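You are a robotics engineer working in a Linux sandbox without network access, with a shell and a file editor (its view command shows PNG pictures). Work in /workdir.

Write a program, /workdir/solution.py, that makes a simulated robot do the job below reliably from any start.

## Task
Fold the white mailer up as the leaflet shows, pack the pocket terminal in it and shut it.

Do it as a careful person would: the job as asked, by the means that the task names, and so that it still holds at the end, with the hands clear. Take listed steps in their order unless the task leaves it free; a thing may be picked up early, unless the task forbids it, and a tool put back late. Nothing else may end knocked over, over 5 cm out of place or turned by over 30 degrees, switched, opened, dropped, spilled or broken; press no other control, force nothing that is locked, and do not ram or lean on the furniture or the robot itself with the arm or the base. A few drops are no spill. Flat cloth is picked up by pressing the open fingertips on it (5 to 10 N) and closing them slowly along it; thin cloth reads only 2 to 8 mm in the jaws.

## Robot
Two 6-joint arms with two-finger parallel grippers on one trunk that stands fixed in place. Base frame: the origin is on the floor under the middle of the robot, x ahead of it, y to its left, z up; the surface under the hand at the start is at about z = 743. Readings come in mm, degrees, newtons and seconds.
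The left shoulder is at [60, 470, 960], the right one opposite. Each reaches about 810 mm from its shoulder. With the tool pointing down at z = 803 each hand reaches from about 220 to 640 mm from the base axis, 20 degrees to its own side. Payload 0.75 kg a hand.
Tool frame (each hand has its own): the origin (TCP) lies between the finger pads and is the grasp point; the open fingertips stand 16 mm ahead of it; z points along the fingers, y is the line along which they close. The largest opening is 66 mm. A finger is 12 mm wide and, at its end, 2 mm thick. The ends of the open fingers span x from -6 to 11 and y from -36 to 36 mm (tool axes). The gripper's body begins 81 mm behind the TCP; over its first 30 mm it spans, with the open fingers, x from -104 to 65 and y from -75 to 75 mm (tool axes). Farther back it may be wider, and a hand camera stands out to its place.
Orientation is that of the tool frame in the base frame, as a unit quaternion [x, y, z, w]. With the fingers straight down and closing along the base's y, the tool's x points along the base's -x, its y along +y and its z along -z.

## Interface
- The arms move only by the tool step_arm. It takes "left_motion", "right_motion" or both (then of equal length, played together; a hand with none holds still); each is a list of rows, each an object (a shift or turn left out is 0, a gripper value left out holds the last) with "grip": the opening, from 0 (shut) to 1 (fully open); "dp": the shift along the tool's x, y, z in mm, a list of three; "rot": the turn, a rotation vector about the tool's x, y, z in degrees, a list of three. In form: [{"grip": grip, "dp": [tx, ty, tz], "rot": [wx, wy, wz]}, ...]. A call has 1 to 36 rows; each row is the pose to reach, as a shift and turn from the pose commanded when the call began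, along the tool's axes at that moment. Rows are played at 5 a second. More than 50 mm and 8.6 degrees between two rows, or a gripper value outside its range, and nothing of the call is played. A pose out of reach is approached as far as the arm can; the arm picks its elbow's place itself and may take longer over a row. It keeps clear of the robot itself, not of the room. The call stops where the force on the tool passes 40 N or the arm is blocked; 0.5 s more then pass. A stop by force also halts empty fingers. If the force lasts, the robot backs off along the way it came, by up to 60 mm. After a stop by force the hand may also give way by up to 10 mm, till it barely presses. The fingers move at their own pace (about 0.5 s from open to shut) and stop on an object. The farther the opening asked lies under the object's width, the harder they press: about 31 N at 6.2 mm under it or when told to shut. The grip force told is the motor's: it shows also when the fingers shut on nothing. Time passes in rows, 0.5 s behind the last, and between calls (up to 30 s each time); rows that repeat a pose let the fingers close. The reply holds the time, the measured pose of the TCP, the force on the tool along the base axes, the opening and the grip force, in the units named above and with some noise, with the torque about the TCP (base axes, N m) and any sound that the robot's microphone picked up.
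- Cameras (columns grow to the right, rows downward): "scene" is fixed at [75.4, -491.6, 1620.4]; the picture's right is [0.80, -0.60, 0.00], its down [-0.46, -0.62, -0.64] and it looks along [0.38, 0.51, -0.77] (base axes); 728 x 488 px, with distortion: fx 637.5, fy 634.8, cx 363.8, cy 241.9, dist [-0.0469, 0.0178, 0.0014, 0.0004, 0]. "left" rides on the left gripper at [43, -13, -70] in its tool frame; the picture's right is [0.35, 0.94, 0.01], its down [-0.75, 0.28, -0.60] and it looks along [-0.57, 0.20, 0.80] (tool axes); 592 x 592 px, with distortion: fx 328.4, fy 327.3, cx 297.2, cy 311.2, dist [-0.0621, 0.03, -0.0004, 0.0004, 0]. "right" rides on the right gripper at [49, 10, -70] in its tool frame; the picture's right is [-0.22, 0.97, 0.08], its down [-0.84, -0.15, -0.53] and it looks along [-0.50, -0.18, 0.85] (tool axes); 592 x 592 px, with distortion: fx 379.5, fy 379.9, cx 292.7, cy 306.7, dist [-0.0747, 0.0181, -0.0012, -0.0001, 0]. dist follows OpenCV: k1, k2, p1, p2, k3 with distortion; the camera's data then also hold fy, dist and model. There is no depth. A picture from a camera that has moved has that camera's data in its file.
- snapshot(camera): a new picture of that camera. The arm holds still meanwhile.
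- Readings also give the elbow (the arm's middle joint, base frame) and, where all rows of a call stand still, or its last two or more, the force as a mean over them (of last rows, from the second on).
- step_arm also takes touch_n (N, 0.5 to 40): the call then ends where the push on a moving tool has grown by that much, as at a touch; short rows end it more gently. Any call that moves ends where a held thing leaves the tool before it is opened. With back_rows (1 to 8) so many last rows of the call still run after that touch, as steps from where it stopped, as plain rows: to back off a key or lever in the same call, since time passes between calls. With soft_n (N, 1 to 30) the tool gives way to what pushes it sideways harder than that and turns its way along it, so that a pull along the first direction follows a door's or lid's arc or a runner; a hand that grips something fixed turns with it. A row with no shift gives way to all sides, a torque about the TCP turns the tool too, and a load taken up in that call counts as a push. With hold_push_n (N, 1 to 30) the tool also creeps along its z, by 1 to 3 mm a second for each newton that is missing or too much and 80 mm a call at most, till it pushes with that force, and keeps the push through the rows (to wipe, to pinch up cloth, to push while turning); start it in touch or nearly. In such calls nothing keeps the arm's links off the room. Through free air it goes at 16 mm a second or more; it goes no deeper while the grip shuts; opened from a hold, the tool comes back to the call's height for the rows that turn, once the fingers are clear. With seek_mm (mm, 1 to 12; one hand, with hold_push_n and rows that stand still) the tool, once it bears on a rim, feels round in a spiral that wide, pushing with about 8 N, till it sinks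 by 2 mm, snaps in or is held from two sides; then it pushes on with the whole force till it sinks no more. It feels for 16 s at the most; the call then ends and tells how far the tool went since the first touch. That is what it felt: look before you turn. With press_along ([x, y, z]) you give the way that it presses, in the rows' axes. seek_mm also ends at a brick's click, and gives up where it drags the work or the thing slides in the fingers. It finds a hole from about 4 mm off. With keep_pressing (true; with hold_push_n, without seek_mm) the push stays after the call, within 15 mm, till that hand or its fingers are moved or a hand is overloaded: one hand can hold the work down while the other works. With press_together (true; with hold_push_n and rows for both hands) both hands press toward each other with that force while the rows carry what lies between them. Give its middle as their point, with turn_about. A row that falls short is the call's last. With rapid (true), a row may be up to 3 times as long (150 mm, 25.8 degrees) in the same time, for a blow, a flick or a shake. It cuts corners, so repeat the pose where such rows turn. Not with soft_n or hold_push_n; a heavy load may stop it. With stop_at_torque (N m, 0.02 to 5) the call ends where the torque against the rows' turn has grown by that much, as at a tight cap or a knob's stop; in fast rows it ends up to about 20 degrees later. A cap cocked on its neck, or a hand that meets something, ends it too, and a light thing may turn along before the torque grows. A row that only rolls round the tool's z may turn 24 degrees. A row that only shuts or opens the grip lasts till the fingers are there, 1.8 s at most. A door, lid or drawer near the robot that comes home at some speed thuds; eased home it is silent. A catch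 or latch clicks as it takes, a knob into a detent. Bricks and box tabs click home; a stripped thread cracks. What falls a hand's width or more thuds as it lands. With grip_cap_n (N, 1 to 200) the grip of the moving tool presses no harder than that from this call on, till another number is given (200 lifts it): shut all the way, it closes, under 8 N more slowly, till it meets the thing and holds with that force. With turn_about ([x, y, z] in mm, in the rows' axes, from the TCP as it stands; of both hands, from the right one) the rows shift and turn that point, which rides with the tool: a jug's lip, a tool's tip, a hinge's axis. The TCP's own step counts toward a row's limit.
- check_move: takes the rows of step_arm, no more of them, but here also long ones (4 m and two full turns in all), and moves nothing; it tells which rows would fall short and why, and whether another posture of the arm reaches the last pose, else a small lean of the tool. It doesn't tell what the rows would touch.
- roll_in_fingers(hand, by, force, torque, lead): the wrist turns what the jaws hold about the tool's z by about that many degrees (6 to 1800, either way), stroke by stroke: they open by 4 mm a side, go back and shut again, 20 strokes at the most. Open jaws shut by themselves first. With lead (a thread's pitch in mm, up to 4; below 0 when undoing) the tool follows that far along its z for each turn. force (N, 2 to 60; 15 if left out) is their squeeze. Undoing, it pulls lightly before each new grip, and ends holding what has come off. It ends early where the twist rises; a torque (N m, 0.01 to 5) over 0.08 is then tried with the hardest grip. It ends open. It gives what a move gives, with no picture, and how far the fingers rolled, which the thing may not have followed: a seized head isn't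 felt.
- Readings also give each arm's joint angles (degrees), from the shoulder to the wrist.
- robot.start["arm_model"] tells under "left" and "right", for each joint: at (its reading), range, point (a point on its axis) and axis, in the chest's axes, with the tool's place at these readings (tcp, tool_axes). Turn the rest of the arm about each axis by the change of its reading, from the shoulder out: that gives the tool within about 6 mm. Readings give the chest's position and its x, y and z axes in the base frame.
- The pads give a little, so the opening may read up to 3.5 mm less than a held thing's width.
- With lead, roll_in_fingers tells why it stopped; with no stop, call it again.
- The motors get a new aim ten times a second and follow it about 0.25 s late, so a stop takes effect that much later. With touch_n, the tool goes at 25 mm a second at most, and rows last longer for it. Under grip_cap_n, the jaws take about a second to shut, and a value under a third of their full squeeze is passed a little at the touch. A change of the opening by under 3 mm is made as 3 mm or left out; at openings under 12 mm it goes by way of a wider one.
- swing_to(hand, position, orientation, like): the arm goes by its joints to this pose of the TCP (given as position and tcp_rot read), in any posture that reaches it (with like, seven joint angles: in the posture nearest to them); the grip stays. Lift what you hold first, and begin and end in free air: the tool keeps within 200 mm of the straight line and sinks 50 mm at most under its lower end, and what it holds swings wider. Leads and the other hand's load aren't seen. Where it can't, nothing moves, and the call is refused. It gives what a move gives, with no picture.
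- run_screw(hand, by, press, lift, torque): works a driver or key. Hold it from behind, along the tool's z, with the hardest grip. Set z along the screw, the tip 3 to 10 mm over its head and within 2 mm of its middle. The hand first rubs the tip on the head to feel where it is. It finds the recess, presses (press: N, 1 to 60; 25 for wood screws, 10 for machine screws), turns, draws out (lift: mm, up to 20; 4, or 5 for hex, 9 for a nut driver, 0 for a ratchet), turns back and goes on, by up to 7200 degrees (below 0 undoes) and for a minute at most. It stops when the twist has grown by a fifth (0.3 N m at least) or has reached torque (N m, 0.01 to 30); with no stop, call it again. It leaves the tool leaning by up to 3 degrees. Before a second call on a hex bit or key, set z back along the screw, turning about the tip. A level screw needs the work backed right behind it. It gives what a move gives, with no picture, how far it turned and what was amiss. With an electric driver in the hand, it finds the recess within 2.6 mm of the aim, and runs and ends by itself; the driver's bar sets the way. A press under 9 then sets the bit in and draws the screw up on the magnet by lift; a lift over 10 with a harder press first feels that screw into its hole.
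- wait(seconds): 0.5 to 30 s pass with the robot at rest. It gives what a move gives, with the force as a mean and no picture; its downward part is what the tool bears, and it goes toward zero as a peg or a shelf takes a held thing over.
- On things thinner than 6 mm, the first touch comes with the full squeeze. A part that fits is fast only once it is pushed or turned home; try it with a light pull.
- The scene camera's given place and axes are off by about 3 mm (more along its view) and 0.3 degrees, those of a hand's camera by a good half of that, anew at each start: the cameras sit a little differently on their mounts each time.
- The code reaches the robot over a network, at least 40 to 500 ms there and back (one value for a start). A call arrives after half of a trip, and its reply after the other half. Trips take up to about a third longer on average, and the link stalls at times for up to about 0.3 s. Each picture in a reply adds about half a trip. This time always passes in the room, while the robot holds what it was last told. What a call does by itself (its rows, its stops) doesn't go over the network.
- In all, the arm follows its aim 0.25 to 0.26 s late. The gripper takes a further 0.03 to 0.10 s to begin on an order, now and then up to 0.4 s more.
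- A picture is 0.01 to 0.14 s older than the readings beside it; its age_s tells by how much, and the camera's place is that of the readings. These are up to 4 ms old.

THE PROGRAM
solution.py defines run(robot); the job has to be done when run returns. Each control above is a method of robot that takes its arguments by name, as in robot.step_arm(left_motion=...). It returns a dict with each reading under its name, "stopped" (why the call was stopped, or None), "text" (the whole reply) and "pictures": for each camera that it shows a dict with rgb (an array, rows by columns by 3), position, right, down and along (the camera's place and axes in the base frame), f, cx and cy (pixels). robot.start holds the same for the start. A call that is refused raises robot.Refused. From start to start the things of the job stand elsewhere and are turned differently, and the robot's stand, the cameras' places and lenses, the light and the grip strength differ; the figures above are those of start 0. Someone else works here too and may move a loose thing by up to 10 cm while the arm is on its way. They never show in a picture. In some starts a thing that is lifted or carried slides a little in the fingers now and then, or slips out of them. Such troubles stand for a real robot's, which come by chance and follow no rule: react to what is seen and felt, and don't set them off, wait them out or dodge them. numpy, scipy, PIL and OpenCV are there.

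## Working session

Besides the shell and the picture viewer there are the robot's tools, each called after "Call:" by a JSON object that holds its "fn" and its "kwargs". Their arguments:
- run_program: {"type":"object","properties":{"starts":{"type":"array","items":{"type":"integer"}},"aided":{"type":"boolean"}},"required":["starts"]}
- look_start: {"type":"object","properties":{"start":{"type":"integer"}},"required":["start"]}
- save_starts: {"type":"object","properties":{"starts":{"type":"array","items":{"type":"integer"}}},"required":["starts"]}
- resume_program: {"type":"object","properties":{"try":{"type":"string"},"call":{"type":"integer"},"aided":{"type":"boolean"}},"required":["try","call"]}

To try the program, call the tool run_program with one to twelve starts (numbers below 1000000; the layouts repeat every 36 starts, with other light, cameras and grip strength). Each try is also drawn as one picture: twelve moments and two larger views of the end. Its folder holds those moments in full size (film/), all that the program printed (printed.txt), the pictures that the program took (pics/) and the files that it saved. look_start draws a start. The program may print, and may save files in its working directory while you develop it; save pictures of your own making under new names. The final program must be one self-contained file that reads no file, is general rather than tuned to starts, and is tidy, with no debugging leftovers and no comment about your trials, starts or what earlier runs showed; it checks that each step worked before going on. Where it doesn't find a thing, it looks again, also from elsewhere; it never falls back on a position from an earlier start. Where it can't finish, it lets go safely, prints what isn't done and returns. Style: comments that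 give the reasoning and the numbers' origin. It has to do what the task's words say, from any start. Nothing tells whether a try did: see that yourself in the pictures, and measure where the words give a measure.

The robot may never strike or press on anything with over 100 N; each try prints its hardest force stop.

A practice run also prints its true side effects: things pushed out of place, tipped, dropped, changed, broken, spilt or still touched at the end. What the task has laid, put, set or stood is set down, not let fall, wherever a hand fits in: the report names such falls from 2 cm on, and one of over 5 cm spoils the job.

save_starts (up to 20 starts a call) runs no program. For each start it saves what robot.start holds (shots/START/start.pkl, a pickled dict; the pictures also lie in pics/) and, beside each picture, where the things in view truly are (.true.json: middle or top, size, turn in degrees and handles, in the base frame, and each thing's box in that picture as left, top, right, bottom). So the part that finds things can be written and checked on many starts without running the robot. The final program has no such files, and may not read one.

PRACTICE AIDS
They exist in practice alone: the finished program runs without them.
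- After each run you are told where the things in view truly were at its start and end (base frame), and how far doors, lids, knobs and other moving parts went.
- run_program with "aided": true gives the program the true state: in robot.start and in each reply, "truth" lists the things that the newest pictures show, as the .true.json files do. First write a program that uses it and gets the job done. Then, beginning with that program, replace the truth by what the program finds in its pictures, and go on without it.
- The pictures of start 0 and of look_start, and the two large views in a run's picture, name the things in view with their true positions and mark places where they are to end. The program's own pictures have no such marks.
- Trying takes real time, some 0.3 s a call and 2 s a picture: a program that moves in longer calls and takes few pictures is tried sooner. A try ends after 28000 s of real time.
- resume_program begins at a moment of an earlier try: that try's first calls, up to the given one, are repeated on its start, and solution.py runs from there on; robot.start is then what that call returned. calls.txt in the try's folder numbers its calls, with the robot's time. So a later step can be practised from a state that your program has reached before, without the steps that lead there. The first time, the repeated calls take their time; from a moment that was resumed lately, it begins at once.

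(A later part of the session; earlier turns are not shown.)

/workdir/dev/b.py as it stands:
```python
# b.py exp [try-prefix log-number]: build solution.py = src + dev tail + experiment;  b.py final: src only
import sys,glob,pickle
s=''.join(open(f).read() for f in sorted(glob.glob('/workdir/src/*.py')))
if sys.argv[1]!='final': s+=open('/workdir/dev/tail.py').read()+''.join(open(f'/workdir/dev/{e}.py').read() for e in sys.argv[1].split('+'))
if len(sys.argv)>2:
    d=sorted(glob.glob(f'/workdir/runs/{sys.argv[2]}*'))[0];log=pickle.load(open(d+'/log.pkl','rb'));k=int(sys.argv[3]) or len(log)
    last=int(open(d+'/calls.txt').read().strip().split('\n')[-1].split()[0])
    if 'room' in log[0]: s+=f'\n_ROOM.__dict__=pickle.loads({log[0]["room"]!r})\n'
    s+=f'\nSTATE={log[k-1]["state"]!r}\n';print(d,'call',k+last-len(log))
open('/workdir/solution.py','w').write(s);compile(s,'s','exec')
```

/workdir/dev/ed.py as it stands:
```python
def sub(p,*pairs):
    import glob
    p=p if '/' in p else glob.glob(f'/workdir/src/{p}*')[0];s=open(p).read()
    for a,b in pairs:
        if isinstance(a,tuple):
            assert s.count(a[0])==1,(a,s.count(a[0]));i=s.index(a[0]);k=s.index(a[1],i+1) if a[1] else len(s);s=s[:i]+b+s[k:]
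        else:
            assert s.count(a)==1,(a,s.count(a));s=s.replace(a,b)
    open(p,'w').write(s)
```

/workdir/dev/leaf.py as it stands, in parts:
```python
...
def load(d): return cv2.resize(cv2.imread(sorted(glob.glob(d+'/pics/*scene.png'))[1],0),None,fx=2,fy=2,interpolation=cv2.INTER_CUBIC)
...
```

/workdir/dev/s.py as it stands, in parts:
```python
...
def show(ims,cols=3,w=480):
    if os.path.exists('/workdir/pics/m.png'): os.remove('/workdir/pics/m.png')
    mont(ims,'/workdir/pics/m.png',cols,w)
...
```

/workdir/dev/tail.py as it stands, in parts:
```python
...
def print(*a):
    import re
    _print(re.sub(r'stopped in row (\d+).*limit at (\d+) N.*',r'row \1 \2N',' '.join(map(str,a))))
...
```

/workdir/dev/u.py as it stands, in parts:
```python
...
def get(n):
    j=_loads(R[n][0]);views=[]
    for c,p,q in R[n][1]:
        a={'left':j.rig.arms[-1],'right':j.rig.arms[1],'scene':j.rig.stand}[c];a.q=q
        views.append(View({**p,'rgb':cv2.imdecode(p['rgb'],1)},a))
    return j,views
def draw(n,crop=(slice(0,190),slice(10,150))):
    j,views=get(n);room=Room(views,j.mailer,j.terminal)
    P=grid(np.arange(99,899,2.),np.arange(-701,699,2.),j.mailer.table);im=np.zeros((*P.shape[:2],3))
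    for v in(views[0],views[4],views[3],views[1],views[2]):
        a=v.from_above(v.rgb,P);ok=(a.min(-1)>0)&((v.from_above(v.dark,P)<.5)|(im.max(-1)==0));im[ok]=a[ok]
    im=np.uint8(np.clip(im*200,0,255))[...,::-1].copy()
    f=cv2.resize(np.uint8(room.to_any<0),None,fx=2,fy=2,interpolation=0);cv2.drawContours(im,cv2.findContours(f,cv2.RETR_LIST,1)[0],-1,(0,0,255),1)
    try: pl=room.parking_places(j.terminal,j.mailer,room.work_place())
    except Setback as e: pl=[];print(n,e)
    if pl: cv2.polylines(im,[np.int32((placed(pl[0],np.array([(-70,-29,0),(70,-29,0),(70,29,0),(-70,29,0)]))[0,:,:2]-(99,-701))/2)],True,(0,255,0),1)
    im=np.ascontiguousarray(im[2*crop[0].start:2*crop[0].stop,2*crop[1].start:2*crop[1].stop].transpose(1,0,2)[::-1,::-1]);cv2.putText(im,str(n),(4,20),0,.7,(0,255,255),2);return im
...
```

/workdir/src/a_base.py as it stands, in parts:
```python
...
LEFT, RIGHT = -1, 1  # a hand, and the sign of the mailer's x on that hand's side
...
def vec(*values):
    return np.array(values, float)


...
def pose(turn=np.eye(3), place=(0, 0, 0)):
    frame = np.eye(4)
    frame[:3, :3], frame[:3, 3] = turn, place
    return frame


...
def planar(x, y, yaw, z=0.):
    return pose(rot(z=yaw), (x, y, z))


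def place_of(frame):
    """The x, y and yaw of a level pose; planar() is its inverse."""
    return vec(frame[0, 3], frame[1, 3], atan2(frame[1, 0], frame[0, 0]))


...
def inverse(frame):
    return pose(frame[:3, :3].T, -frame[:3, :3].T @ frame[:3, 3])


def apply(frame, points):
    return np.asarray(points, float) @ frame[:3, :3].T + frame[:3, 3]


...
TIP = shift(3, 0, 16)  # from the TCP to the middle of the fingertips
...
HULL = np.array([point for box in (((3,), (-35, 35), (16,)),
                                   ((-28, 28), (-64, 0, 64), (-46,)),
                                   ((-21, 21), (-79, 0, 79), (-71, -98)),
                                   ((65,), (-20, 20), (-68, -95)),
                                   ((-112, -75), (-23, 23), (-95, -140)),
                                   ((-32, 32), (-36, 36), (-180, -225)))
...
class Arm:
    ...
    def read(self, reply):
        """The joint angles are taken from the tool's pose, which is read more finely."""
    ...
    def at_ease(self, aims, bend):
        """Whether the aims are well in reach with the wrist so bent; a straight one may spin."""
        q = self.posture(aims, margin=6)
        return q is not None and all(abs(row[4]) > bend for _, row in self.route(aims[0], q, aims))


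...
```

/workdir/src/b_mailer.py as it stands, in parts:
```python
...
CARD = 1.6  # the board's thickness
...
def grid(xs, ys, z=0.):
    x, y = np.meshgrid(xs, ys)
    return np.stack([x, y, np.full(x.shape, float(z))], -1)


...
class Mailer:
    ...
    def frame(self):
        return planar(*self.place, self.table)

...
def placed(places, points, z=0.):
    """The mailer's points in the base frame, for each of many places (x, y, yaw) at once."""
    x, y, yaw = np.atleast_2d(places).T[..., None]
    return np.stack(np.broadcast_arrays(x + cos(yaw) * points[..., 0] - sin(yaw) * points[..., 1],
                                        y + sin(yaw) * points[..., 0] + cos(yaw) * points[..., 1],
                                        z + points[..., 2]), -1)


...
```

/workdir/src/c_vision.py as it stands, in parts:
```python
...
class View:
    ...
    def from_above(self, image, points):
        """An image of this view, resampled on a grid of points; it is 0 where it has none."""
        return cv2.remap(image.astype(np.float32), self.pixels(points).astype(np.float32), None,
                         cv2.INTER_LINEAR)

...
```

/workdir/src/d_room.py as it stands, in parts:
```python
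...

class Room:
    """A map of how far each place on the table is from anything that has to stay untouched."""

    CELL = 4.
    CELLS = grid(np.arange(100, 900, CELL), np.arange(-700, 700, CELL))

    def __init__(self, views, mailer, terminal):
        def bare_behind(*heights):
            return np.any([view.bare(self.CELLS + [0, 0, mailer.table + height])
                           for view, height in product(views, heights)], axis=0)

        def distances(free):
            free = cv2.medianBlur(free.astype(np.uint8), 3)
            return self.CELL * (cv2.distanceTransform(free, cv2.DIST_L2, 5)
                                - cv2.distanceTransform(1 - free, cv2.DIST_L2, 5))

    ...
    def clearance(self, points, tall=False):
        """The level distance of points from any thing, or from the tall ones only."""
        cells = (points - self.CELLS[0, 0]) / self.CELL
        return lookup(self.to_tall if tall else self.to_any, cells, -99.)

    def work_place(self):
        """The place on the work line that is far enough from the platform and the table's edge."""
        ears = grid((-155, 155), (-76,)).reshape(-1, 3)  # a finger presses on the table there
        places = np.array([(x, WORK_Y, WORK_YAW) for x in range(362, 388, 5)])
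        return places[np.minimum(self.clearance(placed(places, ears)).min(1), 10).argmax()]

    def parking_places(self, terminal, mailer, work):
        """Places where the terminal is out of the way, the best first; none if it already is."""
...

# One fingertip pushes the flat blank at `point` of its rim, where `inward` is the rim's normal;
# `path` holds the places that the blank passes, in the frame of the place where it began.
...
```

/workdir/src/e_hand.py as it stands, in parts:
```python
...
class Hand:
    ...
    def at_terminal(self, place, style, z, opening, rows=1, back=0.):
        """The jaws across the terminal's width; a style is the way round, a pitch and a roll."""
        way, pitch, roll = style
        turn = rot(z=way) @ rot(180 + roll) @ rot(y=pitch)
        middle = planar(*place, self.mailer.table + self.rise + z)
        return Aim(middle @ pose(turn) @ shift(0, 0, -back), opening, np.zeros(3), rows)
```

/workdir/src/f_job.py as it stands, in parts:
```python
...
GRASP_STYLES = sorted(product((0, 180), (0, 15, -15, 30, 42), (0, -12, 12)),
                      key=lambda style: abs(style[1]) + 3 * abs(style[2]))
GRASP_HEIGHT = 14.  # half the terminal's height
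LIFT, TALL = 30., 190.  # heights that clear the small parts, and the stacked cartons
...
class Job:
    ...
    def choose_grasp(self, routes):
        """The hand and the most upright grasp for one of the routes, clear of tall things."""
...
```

```bash
cd /workdir/dev && cat > t331.py <<'E'
# grasp choices for packing from many terminal places; run before and after a change
exec(open('u.py').read().split("if __name__")[0])
rng=np.random.default_rng(1);out={}
def routes_for(j):
    def routes(side):
        x, y, _ = apply(inverse(j.mailer.frame), j.terminal)
        first = (230 * side, -30, GRASP_HEIGHT + LIFT) if abs(x) > 190 else (x, y, 90)
        stops = (first, (200 * side, -30, 90), (0, -15, 90), (0, 0, 85), (0, 0, GRASP_HEIGHT + CARD))
        return ([(place_of(j.mailer.frame @ planar(*at, turn)), z) for *at, z in stops] for turn in (0, 180) if x * side > 0)
    return routes
for n in sorted(R)[::2]+[150]:
    j,views=get(n);j.room=room=Room(views,j.mailer,j.terminal);w=room.work_place();j.failed_grasps=[]
    pl=room.parking_places(j.terminal,j.mailer,w);home=pl[0] if pl else j.terminal;j.mailer.place=w.astype(float)
    ps=[home]+[home+(*rng.uniform(-70,70,2),rng.uniform(-30,30)) for _ in range(4)]+([vec(612,-254,-98)] if n==150 else [])
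    for k,p in enumerate(ps):
        if room.clearance(placed(p,grid((-70,0,70),(-29,29)).reshape(-1,3))).min()<5 and k<5: continue
        j.terminal=np.array(p,float);t=time.time()
        try:
            hand,style,route,aims=j.choose_grasp(routes_for(j))
            hull=np.vstack([apply(a.pose@inverse(TIP),HULL) for a in aims]);c=room.clearance(hull[hull[:,2]<j.mailer.table+TALL],tall=True).min()
            out[n,k]=(np.round(p).tolist(),hand.side,style,round(float(c)),round(time.time()-t,1))
        except Setback as e: out[n,k]=(np.round(p).tolist(),None,str(e),0,round(time.time()-t,1))
pickle.dump(out,open(sys.argv[1],'wb'))
E
time python t331.py /tmp/old.pkl
python - <<'E'
from ed import sub
sub('f',('''        """The hand and the most upright grasp for one of the routes, clear of tall things."""
''','''        """The hand and the most upright grasp for one of the routes, clear of tall things.

        Where none keeps a gap of 15 mm, the roomiest comes first; each failure costs it 10 mm.
        """
'''),
('''            return self.room.clearance(low, tall=True).min() > gap and hand.arm.at_ease(aims, bend)
''','''            room = self.room.clearance(low, tall=True).min() - 10 * self.failed_grasps.count(style)
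            return room > gap and hand.arm.at_ease(aims, bend)
'''),
('''        styles = sorted(GRASP_STYLES, key=self.failed_grasps.count)
        for gap, bend, style, side in product((15, -10, -np.inf), (8, 0), styles, (RIGHT, LEFT)):
''','''        gaps = (15, 10, 5, 0, -5, -10, -np.inf)
        styles = sorted(GRASP_STYLES, key=self.failed_grasps.count)
        for gap, bend, style, side in product(gaps, (8, 0), styles, (RIGHT, LEFT)):
'''))
E
time python t331.py /tmp/new.pkl
python - <<'E'
import pickle
a,b=[pickle.load(open(f'/tmp/{n}.pkl','rb')) for n in('old','new')]
print(len(a))
for k in a:
    if a[k][1:4]!=b[k][1:4] or a[k][3]<15 or b[k][4]>8: print(k,a[k],b[k][1:])
E
```

```text
88
(12, 0) ([560.0, -225.0, 90.0], 1, (0, 30, 12), -8, 0.6) (1, (0, 30, 12), -8, 2.5)
(12, 1) ([625.0, -194.0, 92.0], 1, (0, 15, -12), -44, 0.9) (1, (0, 15, -12), -44, 2.4)
(12, 2) ([529.0, -273.0, 118.0], 1, (180, 30, 12), -8, 1.1) (1, (180, 30, 12), -8, 3.0)
(12, 3) ([562.0, -279.0, 97.0], 1, (0, 30, 12), -8, 0.6) (1, (0, 30, 12), -8, 2.1)
(12, 4) ([599.0, -209.0, 115.0], 1, (0, 15, -12), -44, 1.0) (1, (0, 15, -12), -44, 2.8)
(33, 4) ([579.0, -293.0, 104.0], 1, (0, 15, 0), -42, 1.2) (1, (0, 15, 0), -42, 3.4)
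(150, 5) ([612.0, -254.0, -98.0], 1, (0, 0, 12), 4, 0.0) (1, (0, 0, 12), 4, 0.2)
real	0m39.267s
user	0m39.175s
sys	0m0.232s

real	0m50.179s
user	0m50.088s
sys	0m0.243s
```

```bash
cd /workdir/dev && cat > t332.py <<'E'
exec(open('u.py').read().split("if __name__")[0])
ims=[]
for n,t in ((12,vec(560,-225,90)),(33,vec(579,-293,104))):
  j,views=get(n);room=Room(views,j.mailer,j.terminal);print(n,len(views),j.terminal)
  P=grid(np.arange(99,899,2.),np.arange(-701,699,2.),j.mailer.table)
  for v in (views[1],views[2],views[0]):
    im=np.uint8(np.clip(v.from_above(v.rgb,P)*200,0,255))[...,::-1].copy()
    for m,c in ((room.to_any,(0,0,255)),(room.to_tall,(0,255,255))):
        f=cv2.resize(np.uint8(m<0),None,fx=2,fy=2,interpolation=0);cv2.drawContours(im,cv2.findContours(f,cv2.RETR_LIST,1)[0],-1,c,1)
    cv2.polylines(im,[np.int32((placed(t,np.array([(-70,-29,0),(70,-29,0),(70,29,0),(-70,29,0)]))[0,:,:2]-(99,-701))/2)],True,(0,255,0),1)
    ims.append(np.ascontiguousarray(im[60:400,100:440].transpose(1,0,2)[::-1,::-1]))
show(ims,3,400)
E
python t332.py; ls ../runs | tail -40 | head -5; grep -n "^def spot_terminal" -A45 ../src/c_vision.py
```

```text
12 12 [ 548. -154.   66.]
33 12 [ 353. -176. -177.]
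090_start260
090_start261
090_start262
090_start263
091_start300
282:def spot_terminal(view, table):
283-    """How well the terminal's face correlates with a view (1 at best), and its x, y and yaw."""
284-    def search(xs, ys, yaws, rise=0.):
285-        span = np.arange(-78, 78.1, xs[1] - xs[0])
286-        points, around = grid(xs, ys, table + TERMINAL[2] + rise), grid(span, span)
287-        shown = np.float32(view.from_above(np.ones_like(view.red), points) > .99)
288-        image = view.from_above(view.rgb.min(-1) - .4, points) * shown
289-
290-        def scores(yaw):  # only the part of the face that is in the picture counts
291-            local = around @ rot(z=yaw)
292-            inside = (abs(local[..., :2]) < TERMINAL[:2] / 2).all(-1)
293-            glaring_screen = (abs(local - (27, 0, 0)) < (25, 21, 1)).all(-1)
294-            weights = inside - .8 * glaring_screen
295-            face, weights = terminal_face(local), weights / weights.sum()
296-            share = np.maximum(slide(shown, weights), .01)
297-
298-            def mean(picture, pattern=1.):
299-                return slide(picture, pattern * weights) / share
300-            seen, drawn = mean(image), mean(shown, face)
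301-            # The floor under the picture's variance keeps plain surfaces from matching.
302-            spread = ((mean(image ** 2) - seen ** 2 + .08 ** 2)
303-                      * (mean(shown, face ** 2) - drawn ** 2))
304-            return (share > .65) * (mean(image, face) - seen * drawn) / np.sqrt(abs(spread) + 1e-6)
305-        return best_match(points, scores, yaws)
306-
307-    _, (x, y, yaw) = search(np.arange(100, 850, 3.), np.arange(-650, 700, 3.), range(-180, 180, 6))
308-    span = np.arange(-86., 87)  # from close by, a few mm in the camera's height spoil the match
309-    return max((search(x + span, y + span, yaw + np.arange(-4, 5), rise)
310-                for rise in range(-9, 10, 3)), key=itemgetter(0))
```

View /workdir/pics/m.png

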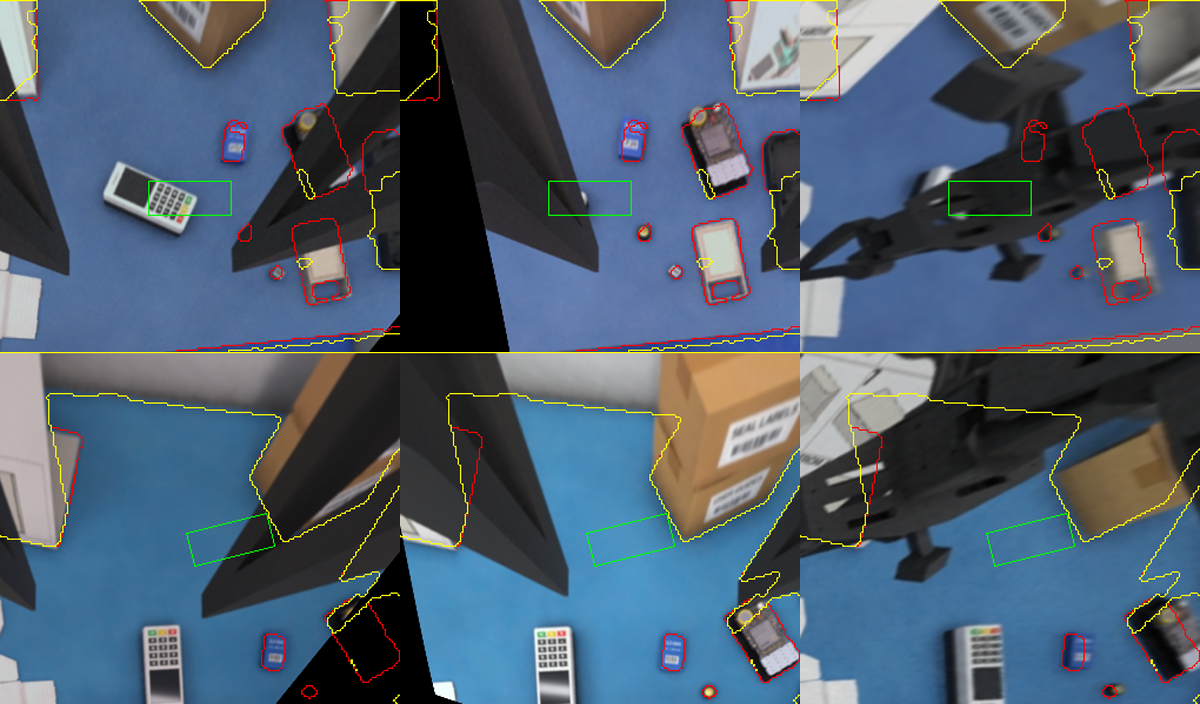

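```bash
cd /workdir/dev && python - <<'E'
from ed import sub
sub('f',('''        gaps = (15, 10, 5, 0, -5, -10, -np.inf)
''',''),('product(gaps, (8, 0), styles','product(range(15, -50, -5), (8, 0), styles'))
sub('d',('''        self.to_any, self.to_tall = distances(free), distances(free | bare_behind(25, 50, 75, 100))
''','''        low = free | bare_behind(25, 50, 75, 100)
        low |= low.cumsum(0) < 5  # before the table's edge there is only air, and stray matches
        self.to_any, self.to_tall = distances(free), distances(low)
'''))
E
time python t331.py /tmp/new.pkl
python - <<'E'
import pickle
a,b=[pickle.load(open(f'/tmp/{n}.pkl','rb')) for n in('old','new')]
print(len(a))
for k in a:
    if a[k][1:3]!=b[k][1:3] or a[k][3]<15 or b[k][4]>8: print(k,a[k],b[k][1:])
E
sed 's/room.to_any<0/room.to_tall<0/' u.py > u2.py && python u2.py $(python -c "
import pickle;print(*sorted(pickle.load(open('surveys.pkl','rb')))[:36])")
```

```text
88
(12, 0) ([560.0, -225.0, 90.0], 1, (0, 30, 12), -8, 0.6) (1, (0, 15, 0), 8, 1.2)
(12, 1) ([625.0, -194.0, 92.0], 1, (0, 15, -12), -44, 0.9) (1, (0, 15, -12), -9, 2.3)
(12, 2) ([529.0, -273.0, 118.0], 1, (180, 30, 12), -8, 1.1) (1, (180, 30, 12), 20, 0.6)
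(12, 3) ([562.0, -279.0, 97.0], 1, (0, 30, 12), -8, 0.6) (1, (0, -15, 0), 8, 1.2)
(12, 4) ([599.0, -209.0, 115.0], 1, (0, 15, -12), -44, 1.0) (1, (0, 15, -12), -9, 3.1)
(33, 4) ([579.0, -293.0, 104.0], 1, (0, 15, 0), -42, 1.2) (1, (0, -15, 0), -11, 3.5)
(150, 5) ([612.0, -254.0, -98.0], 1, (0, 0, 12), 4, 0.0) (1, (0, 0, 12), 4, 0.2)
real	0m49.212s
user	0m48.383s
sys	0m0.245s
```

View /workdir/pics/m.png

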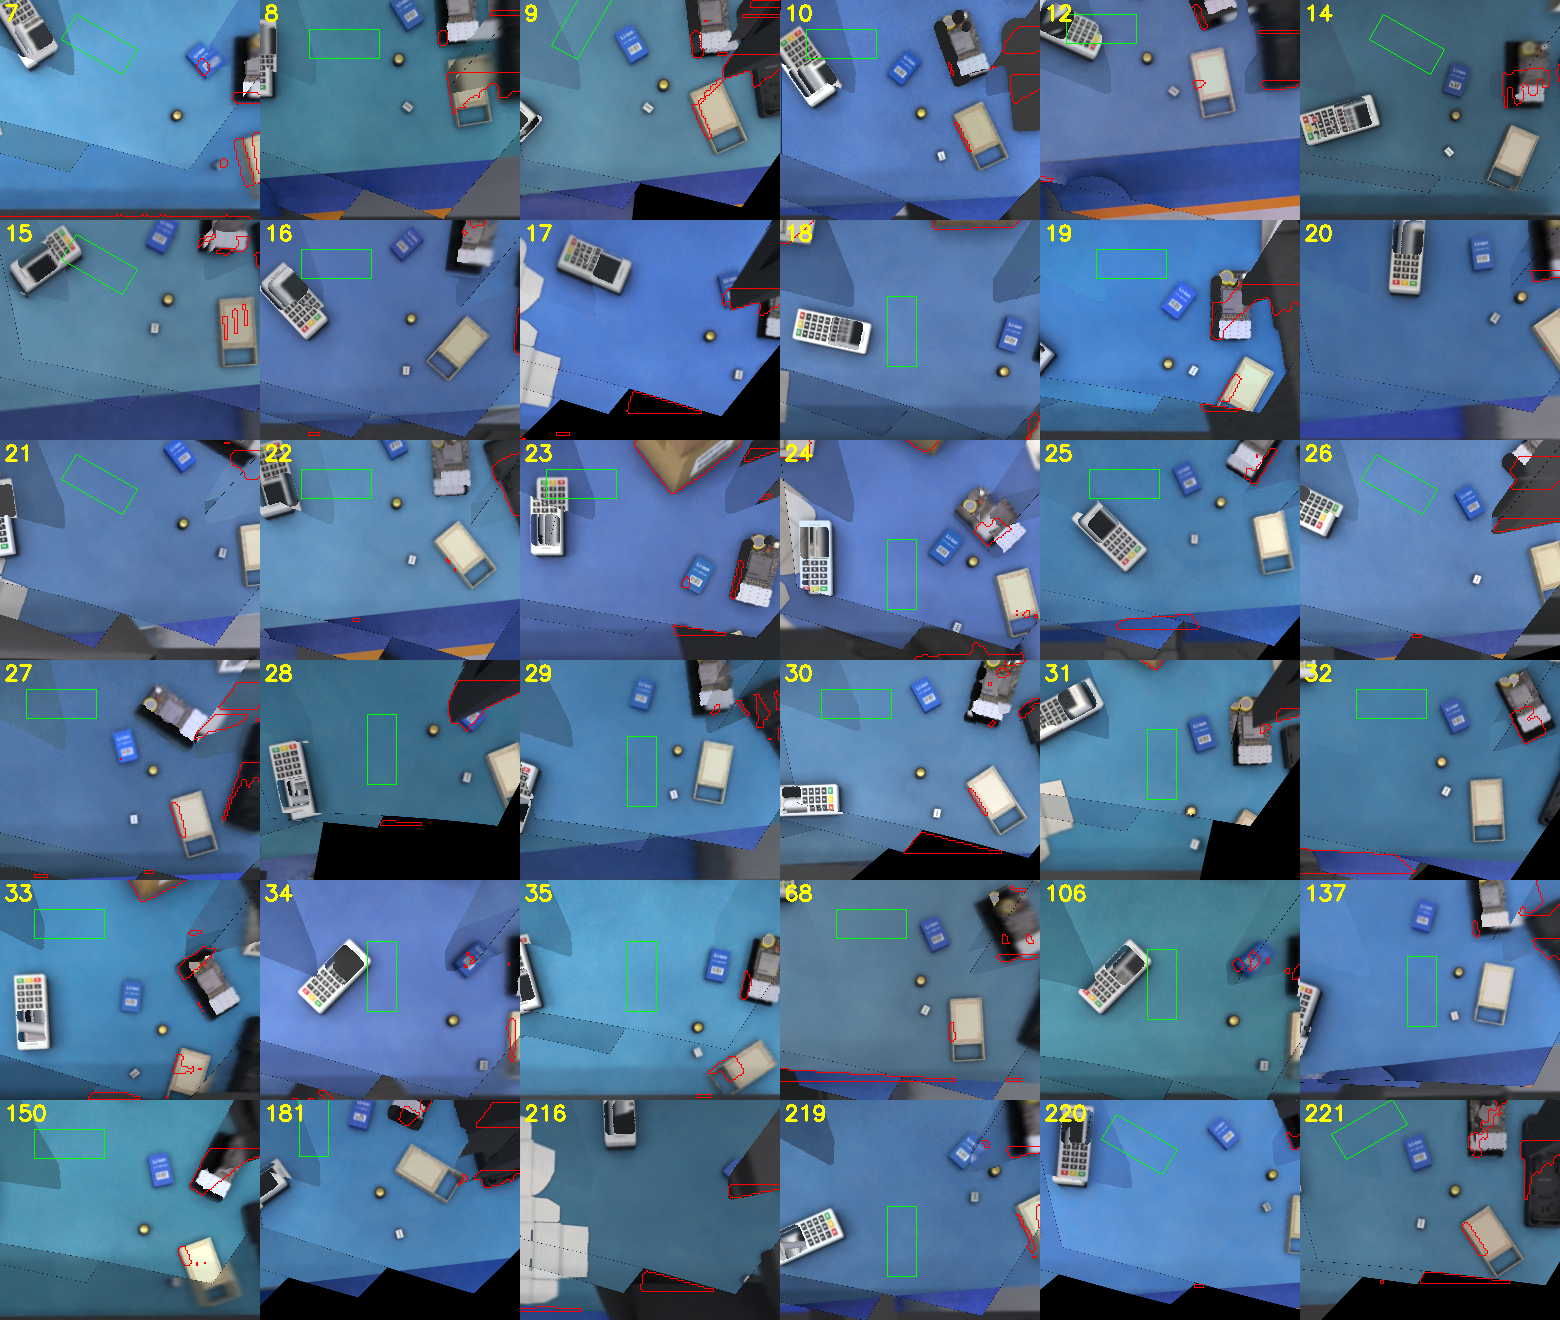

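```bash
cd /workdir/dev && cat > t333.py <<'E'
exec(open('u.py').read().split("if __name__")[0])
NewRoom=Room
src=open('../bak/src090/d_room.py').read();exec(src[src.index('class Room'):src.index('# One fingertip pushes')]);OldRoom=Room
for n in sorted(R):
    j,views=get(n);o=[]
    for C in (OldRoom,NewRoom):
        room=C(views,j.mailer,j.terminal);pl=room.parking_places(j.terminal,j.mailer,room.work_place());o.append(np.round(pl[0]).tolist() if pl else None)
    if o[0]!=o[1]: print(n,o)
    if n==12:
        j.room=room;j.mailer.place=room.work_place().astype(float);hand=j.hands[RIGHT]
        for st in ((0,0,0),(180,0,0)):
          for nm,p,z in (('pick',vec(560,-225,90),14),('side',place_of(j.mailer.frame@planar(230,-30,0)),44),('box',j.mailer.place,16)):
            h=apply(hand.at_terminal(p,st,z,0).pose@inverse(TIP),HULL);h=h[h[:,2]<j.mailer.table+TALL];c=room.clearance(h,tall=True);print('   ',st,nm,round(float(c.min())),h[c.argmin()])
E
python t333.py
```

```text
    (0, 0, 0) pick 72 [ 583.  -340.   860.4]
    (0, 0, 0) side 30 [ 270.3 -154.7  866.4]
    (0, 0, 0) box 28 [293.7  34.3 838.4]
    (180, 0, 0) pick 125 [ 580.  -287.   833.4]
    (180, 0, 0) side 34 [ 285.2 -153.2  841.4]
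    (180, 0, 0) box 23 [293.9  28.3 838.4]
14 [[530.0, -315.0, 90.0], [530.0, -315.0, 60.0]]
26 [[530.0, -300.0, 90.0], [530.0, -300.0, 60.0]]
219 [[380.0, -345.0, 0.0], [335.0, -345.0, 0.0]]
```

```bash
cd /workdir/dev && python b.py final && cd .. && awk 'length>100' solution.py | wc -l && diff solution.py bak/solution091.py; cp -r src bak/src095 && cp solution.py bak/solution095.py
```

```text
0
895,897c895
<         low = free | bare_behind(25, 50, 75, 100)
<         low |= low.cumsum(0) < 5  # before the table's edge there is only air, and stray matches
<         self.to_any, self.to_tall = distances(free), distances(low)
---
>         self.to_any, self.to_tall = distances(free), distances(free | bare_behind(25, 50, 75, 100))
1733,1736c1731
<         """The hand and the most upright grasp for one of the routes, clear of tall things.
< 
<         Where none keeps a gap of 15 mm, the roomiest comes first; each failure costs it 10 mm.
<         """
---
>         """The hand and the most upright grasp for one of the routes, clear of tall things."""
1740,1741c1735
<             room = self.room.clearance(low, tall=True).min() - 10 * self.failed_grasps.count(style)
<             return room > gap and hand.arm.at_ease(aims, bend)
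---
>             return self.room.clearance(low, tall=True).min() > gap and hand.arm.at_ease(aims, bend)
1744c1738
<         for gap, bend, style, side in product(range(15, -50, -5), (8, 0), styles, (RIGHT, LEFT)):
---
>         for gap, bend, style, side in product((15, -10, -np.inf), (8, 0), styles, (RIGHT, LEFT)):
```

Call:
{"fn": "run_program", "kwargs": {"starts": [330,336,337,338,339,340,341,342,343,344,345,346]}}

```text
start 330: the program ran to its end; ended at 943 s after 411 calls; force stops 0; side effects: none; picture: runs/095_start330/film.png
truly, at the start (base frame, mm): white mailer middle [319.0, 235.0, 735.0], turned -118.0 degrees; pocket terminal middle [417.0, -48.0, 748.0], turned -93.0 degrees; white mailer inside top [322.0, 233.0, 736.0], turned -118.0 degrees; white mailer left inner wall middle [402.0, 392.0, 735.0], turned to 0.0 degrees (shut 90.0, open 0.0); white mailer left wall top middle [389.0, 368.0, 735.0], turned to 0.0 degrees (shut 90.0, open 0.0); white mailer left front ear middle [302.0, 376.0, 735.0], turned to -0.0 degrees (shut 90.0, open 0.0); white mailer right inner wall middle [236.0, 77.0, 735.0], turned to 0.0 degrees (shut 90.0, open 0.0); white mailer left outer wall middle [376.0, 343.0, 735.0], turned to 0.0 degrees (shut 90.0, open 0.0); white mailer right back ear middle [335.0, 93.0, 735.0], turned to 0.0 degrees (shut 90.0, open 0.0); white mailer right wall top middle [249.0, 102.0, 735.0], turned to 0.0 degrees (shut 90.0, open 0.0); white mailer right outer wall middle [262.0, 127.0, 735.0], turned to 0.0 degrees (shut 90.0, open 0.0); white mailer right lid wing middle [416.0, 64.0, 735.0], turned to 0.0 degrees (shut 90.0, open 0.0); white mailer left back ear middle [445.0, 302.0, 735.0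], turned to 0.0 degrees (shut 90.0, open 0.0); white mailer front wall middle [247.0, 273.0, 735.0], turned to 0.0 degrees (shut 90.0, open 0.0); white mailer back wall middle [392.0, 197.0, 735.0], turned to -0.0 degrees (shut 90.0, open 0.0); white mailer lid middle [463.0, 159.0, 735.0], turned to -0.0 degrees (shut 90.0, open 0.0)
truly, at the end (base frame, mm): white mailer right wall top middle [379.0, -32.0, 787.0], turned to 88.4 degrees (shut 90.0, open 0.0); white mailer left wall top middle [359.0, 155.0, 787.0], turned to 88.9 degrees (shut 90.0, open 0.0); white mailer right lid wing middle [377.0, -26.0, 766.0], turned to 88.0 degrees (shut 90.0, open 0.0); white mailer right outer wall middle [379.0, -34.0, 761.0], turned to 89.5 degrees (shut 90.0, open 0.0); white mailer right inner wall middle [378.0, -29.0, 762.0], turned to 91.8 degrees (shut 90.0, open 0.0); white mailer left lid wing middle [358.0, 149.0, 766.0], turned to 87.9 degrees (shut 90.0, open 0.0); white mailer left outer wall middle [358.0, 157.0, 761.0], turned to 89.5 degrees (shut 90.0, open 0.0); white mailer left inner wall middle [359.0, 152.0, 762.0], turned to 91.2 degrees (shut 90.0, open 0.0); white mailer lid middle [369.0, 62.0, 785.0], turned to 91.0 degrees (shut 90.0, open 0.0); white mailer back wall middle [424.0, 67.0, 761.0], turned to 91.2 degrees (shut 90.0, open 0.0); white mailer front wall middle [313.0, 56.0, 761.0], turned to 89.3 degrees (shut 90.0, open 0.0); white mailer tuck flap middle [315.0, 56.0, 760.0], turned to 88.5 degrees (shut 90.0, open 0.0); round speaker middle [351.0, -386.0, 739.0], turned -54.0 degrees; mailer leaflet middle [727.0, 262.0, 867.0], turned -95.0 degrees; flat battery middle [469.0, -419.0, 739.0], turned -79.0 degrees; carton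 of seal labels middle [715.0, -326.0, 856.0], turned -119.0 degrees
truly, parts that move: white mailer left inner wall turns from 90 (shut) to 0 (open) degrees: 0 at the start, 0 to 106.8 on the way, 91.2 at the end; white mailer left wall top turns from 90 (shut) to 0 (open) degrees: 0 at the start, -0.5 to 101.7 on the way, 88.9 at the end; white mailer left front ear turns from 90 (shut) to 0 (open) degrees: -0 at the start, -46.6 to 172 on the way, 89.5 at the end; white mailer right inner wall turns from 90 (shut) to 0 (open) degrees: 0 at the start, 0 to 107.9 on the way, 91.8 at the end; white mailer left outer wall turns from 90 (shut) to 0 (open) degrees: 0 at the start, 0 to 90.5 on the way, 89.5 at the end; white mailer right back ear turns from 90 (shut) to 0 (open) degrees: 0 at the start, -10.6 to 164.3 on the way, 89.5 at the end; white mailer right wall top turns from 90 (shut) to 0 (open) degrees: 0 at the start, -0.5 to 98.7 on the way, 88.4 at the end; white mailer right outer wall turns from 90 (shut) to 0 (open) degrees: 0 at the start, 0 to 90.5 on the way, 89.5 at the end
Done: the terminal is in the folded mailer, and its lid is shut.

start 336: the program ran to its end; ended at 939 s after 415 calls; force stops 0; side effects: none; picture: runs/095_start336/film.png
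truly, at the start (base frame, mm): white mailer middle [397.0, 233.0, 731.0], turned -96.0 degrees; pocket terminal middle [550.0, -154.0, 744.0], turned -24.0 degrees; white mailer inside top [401.0, 232.0, 732.0], turned -96.0 degrees; white mailer front wall middle [315.0, 242.0, 731.0], turned to 0.0 degrees (shut 90.0, open 0.0); white mailer left front ear middle [329.0, 359.0, 731.0], turned to -0.0 degrees (shut 90.0, open 0.0); white mailer right front ear middle [304.0, 124.0, 731.0], turned to -0.0 degrees (shut 90.0, open 0.0); white mailer left outer wall middle [410.0, 354.0, 731.0], turned to -0.0 degrees (shut 90.0, open 0.0); white mailer right inner wall middle [378.0, 56.0, 731.0], turned to 0.0 degrees (shut 90.0, open 0.0); white mailer right outer wall middle [384.0, 112.0, 731.0], turned to 0.0 degrees (shut 90.0, open 0.0); white mailer back wall middle [478.0, 224.0, 731.0], turned to -0.0 degrees (shut 90.0, open 0.0); white mailer right wall top middle [381.0, 83.0, 731.0], turned to 0.0 degrees (shut 90.0, open 0.0); white mailer left wall top middle [413.0, 382.0, 731.0], turned to 0.0 degrees (shut 90.0, open 0.0); white mailer left back ear middle [489.0, 341.0, 731.0], turned to 0.0 degrees (shut 90.0, open 0.0); white mailer right back ear middle [464.0, 107.0, 731.0], turned to 0.0 degrees (shut 90.0, open 0.0); white mailer left inner wall middle [416.0, 410.0, 731.0], turned to 0.0 degrees (shut 90.0, open 0.0); white mailer lid middle [559.0, 215.0, 731.0], turned to -0.0 degrees (shut 90.0, open 0.0)
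truly, at the end (base frame, mm): white mailer right wall top middle [361.0, -31.0, 784.0], turned to 88.1 degrees (shut 90.0, open 0.0); white mailer left wall top middle [352.0, 156.0, 784.0], turned to 88.0 degrees (shut 90.0, open 0.0); white mailer right lid wing middle [359.0, -25.0, 762.0], turned to 91.6 degrees (shut 90.0, open 0.0); white mailer right outer wall middle [361.0, -34.0, 758.0], turned to 89.5 degrees (shut 90.0, open 0.0); white mailer right inner wall middle [361.0, -29.0, 758.0], turned to 92.0 degrees (shut 90.0, open 0.0); white mailer left lid wing middle [351.0, 150.0, 762.0], turned to 87.9 degrees (shut 90.0, open 0.0); white mailer left outer wall middle [352.0, 158.0, 758.0], turned to 89.5 degrees (shut 90.0, open 0.0); white mailer left inner wall middle [352.0, 153.0, 758.0], turned to 92.1 degrees (shut 90.0, open 0.0); white mailer lid middle [356.0, 62.0, 781.0], turned to 90.9 degrees (shut 90.0, open 0.0); white mailer back wall middle [412.0, 65.0, 757.0], turned to 91.3 degrees (shut 90.0, open 0.0); white mailer front wall middle [300.0, 59.0, 757.0], turned to 89.1 degrees (shut 90.0, open 0.0); white mailer tuck flap middle [302.0, 60.0, 756.0], turned to 88.7 degrees (shut 90.0, open 0.0); round speaker middle [500.0, -319.0, 735.0], turned -125.0 degrees; stripe reader middle [436.0, -371.0, 735.0], turned -37.0 degrees; flat battery middle [654.0, -299.0, 735.0], turned -97.0 degrees; aerial frame middle [452.0, -447.0, 736.0], turned -78.0 degrees
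truly, parts that move: white mailer front wall turns from 90 (shut) to 0 (open) degrees: 0 at the start, 0 to 150 on the way, 89.1 at the end; white mailer left front ear turns from 90 (shut) to 0 (open) degrees: -0 at the start, -27.7 to 164 on the way, 89.5 at the end; white mailer right front ear turns from 90 (shut) to 0 (open) degrees: -0 at the start, -27.7 to 172 on the way, 89.5 at the end; white mailer left outer wall turns from 90 (shut) to 0 (open) degrees: -0 at the start, -0.2 to 90.5 on the way, 89.5 at the end; white mailer right inner wall turns from 90 (shut) to 0 (open) degrees: 0 at the start, 0 to 106.1 on the way, 92 at the end; white mailer right outer wall turns from 90 (shut) to 0 (open) degrees: 0 at the start, 0 to 90.5 on the way, 89.5 at the end; white mailer back wall turns from 90 (shut) to 0 (open) degrees: -0 at the start, -0 to 146.6 on the way, 91.3 at the end; white mailer right wall top turns from 90 (shut) to 0 (open) degrees: 0 at the start, -0.5 to 101.2 on the way, 88.1 at the end
Done: the terminal is in the folded mailer, and its lid is shut.

start 337: the program ran to its end; ended at 899 s after 422 calls; force stops 0; side effects: none; picture: runs/095_start337/film.png
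truly, at the start (base frame, mm): white mailer middle [278.0, 50.0, 732.0], turned -106.0 degrees; pocket terminal middle [392.0, -216.0, 745.0], turned 18.0 degrees; white mailer inside top [282.0, 49.0, 733.0], turned -106.0 degrees; white mailer right lid wing middle [408.0, -98.0, 732.0], turned to 0.0 degrees (shut 90.0, open 0.0); white mailer left back ear middle [388.0, 142.0, 732.0], turned to 0.0 degrees (shut 90.0, open 0.0); white mailer left outer wall middle [311.0, 168.0, 732.0], turned to 0.0 degrees (shut 90.0, open 0.0); white mailer left wall top middle [319.0, 195.0, 732.0], turned to 0.0 degrees (shut 90.0, open 0.0); white mailer back wall middle [357.0, 28.0, 732.0], turned to -0.0 degrees (shut 90.0, open 0.0); white mailer right back ear middle [323.0, -85.0, 732.0], turned to 0.0 degrees (shut 90.0, open 0.0); white mailer left inner wall middle [327.0, 222.0, 732.0], turned to 0.0 degrees (shut 90.0, open 0.0); white mailer left front ear middle [233.0, 186.0, 732.0], turned to -0.0 degrees (shut 90.0, open 0.0); white mailer left lid wing middle [466.0, 108.0, 732.0], turned to 0.0 degrees (shut 90.0, open 0.0); white mailer front wall middle [199.0, 73.0, 732.0], turned to 0.0 degrees (shut 90.0, open 0.0); white mailer lid middle [435.0, 6.0, 732.0], turned to -0.0 degrees (shut 90.0, open 0.0); white mailer tuck flap middle [509.0, -16.0, 732.0], turned to -0.0 degrees (shut 90.0, open 0.0); round speaker middle [363.0, -502.0, 735.0], turned -92.0 degrees
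truly, at the end (base frame, mm): white mailer right wall top middle [375.0, -41.0, 784.0], turned to 88.0 degrees (shut 90.0, open 0.0); white mailer left wall top middle [351.0, 145.0, 784.0], turned to 88.2 degrees (shut 90.0, open 0.0); white mailer right lid wing middle [372.0, -36.0, 763.0], turned to 88.0 degrees (shut 90.0, open 0.0); white mailer right outer wall middle [375.0, -43.0, 758.0], turned to 89.5 degrees (shut 90.0, open 0.0); white mailer left lid wing middle [350.0, 139.0, 763.0], turned to 87.8 degrees (shut 90.0, open 0.0); white mailer right inner wall middle [374.0, -39.0, 759.0], turned to 92.1 degrees (shut 90.0, open 0.0); white mailer left outer wall middle [350.0, 147.0, 758.0], turned to 89.5 degrees (shut 90.0, open 0.0); white mailer left inner wall middle [351.0, 142.0, 759.0], turned to 91.9 degrees (shut 90.0, open 0.0); white mailer lid middle [362.0, 52.0, 782.0], turned to 90.7 degrees (shut 90.0, open 0.0); white mailer back wall middle [417.0, 59.0, 758.0], turned to 91.4 degrees (shut 90.0, open 0.0); white mailer front wall middle [307.0, 45.0, 758.0], turned to 89.0 degrees (shut 90.0, open 0.0); white mailer tuck flap middle [309.0, 45.0, 757.0], turned to 88.8 degrees (shut 90.0, open 0.0); mailer leaflet middle [704.0, 20.0, 864.0], turned -82.0 degrees; round speaker middle [363.0, -502.0, 735.0], turned -92.0 degrees
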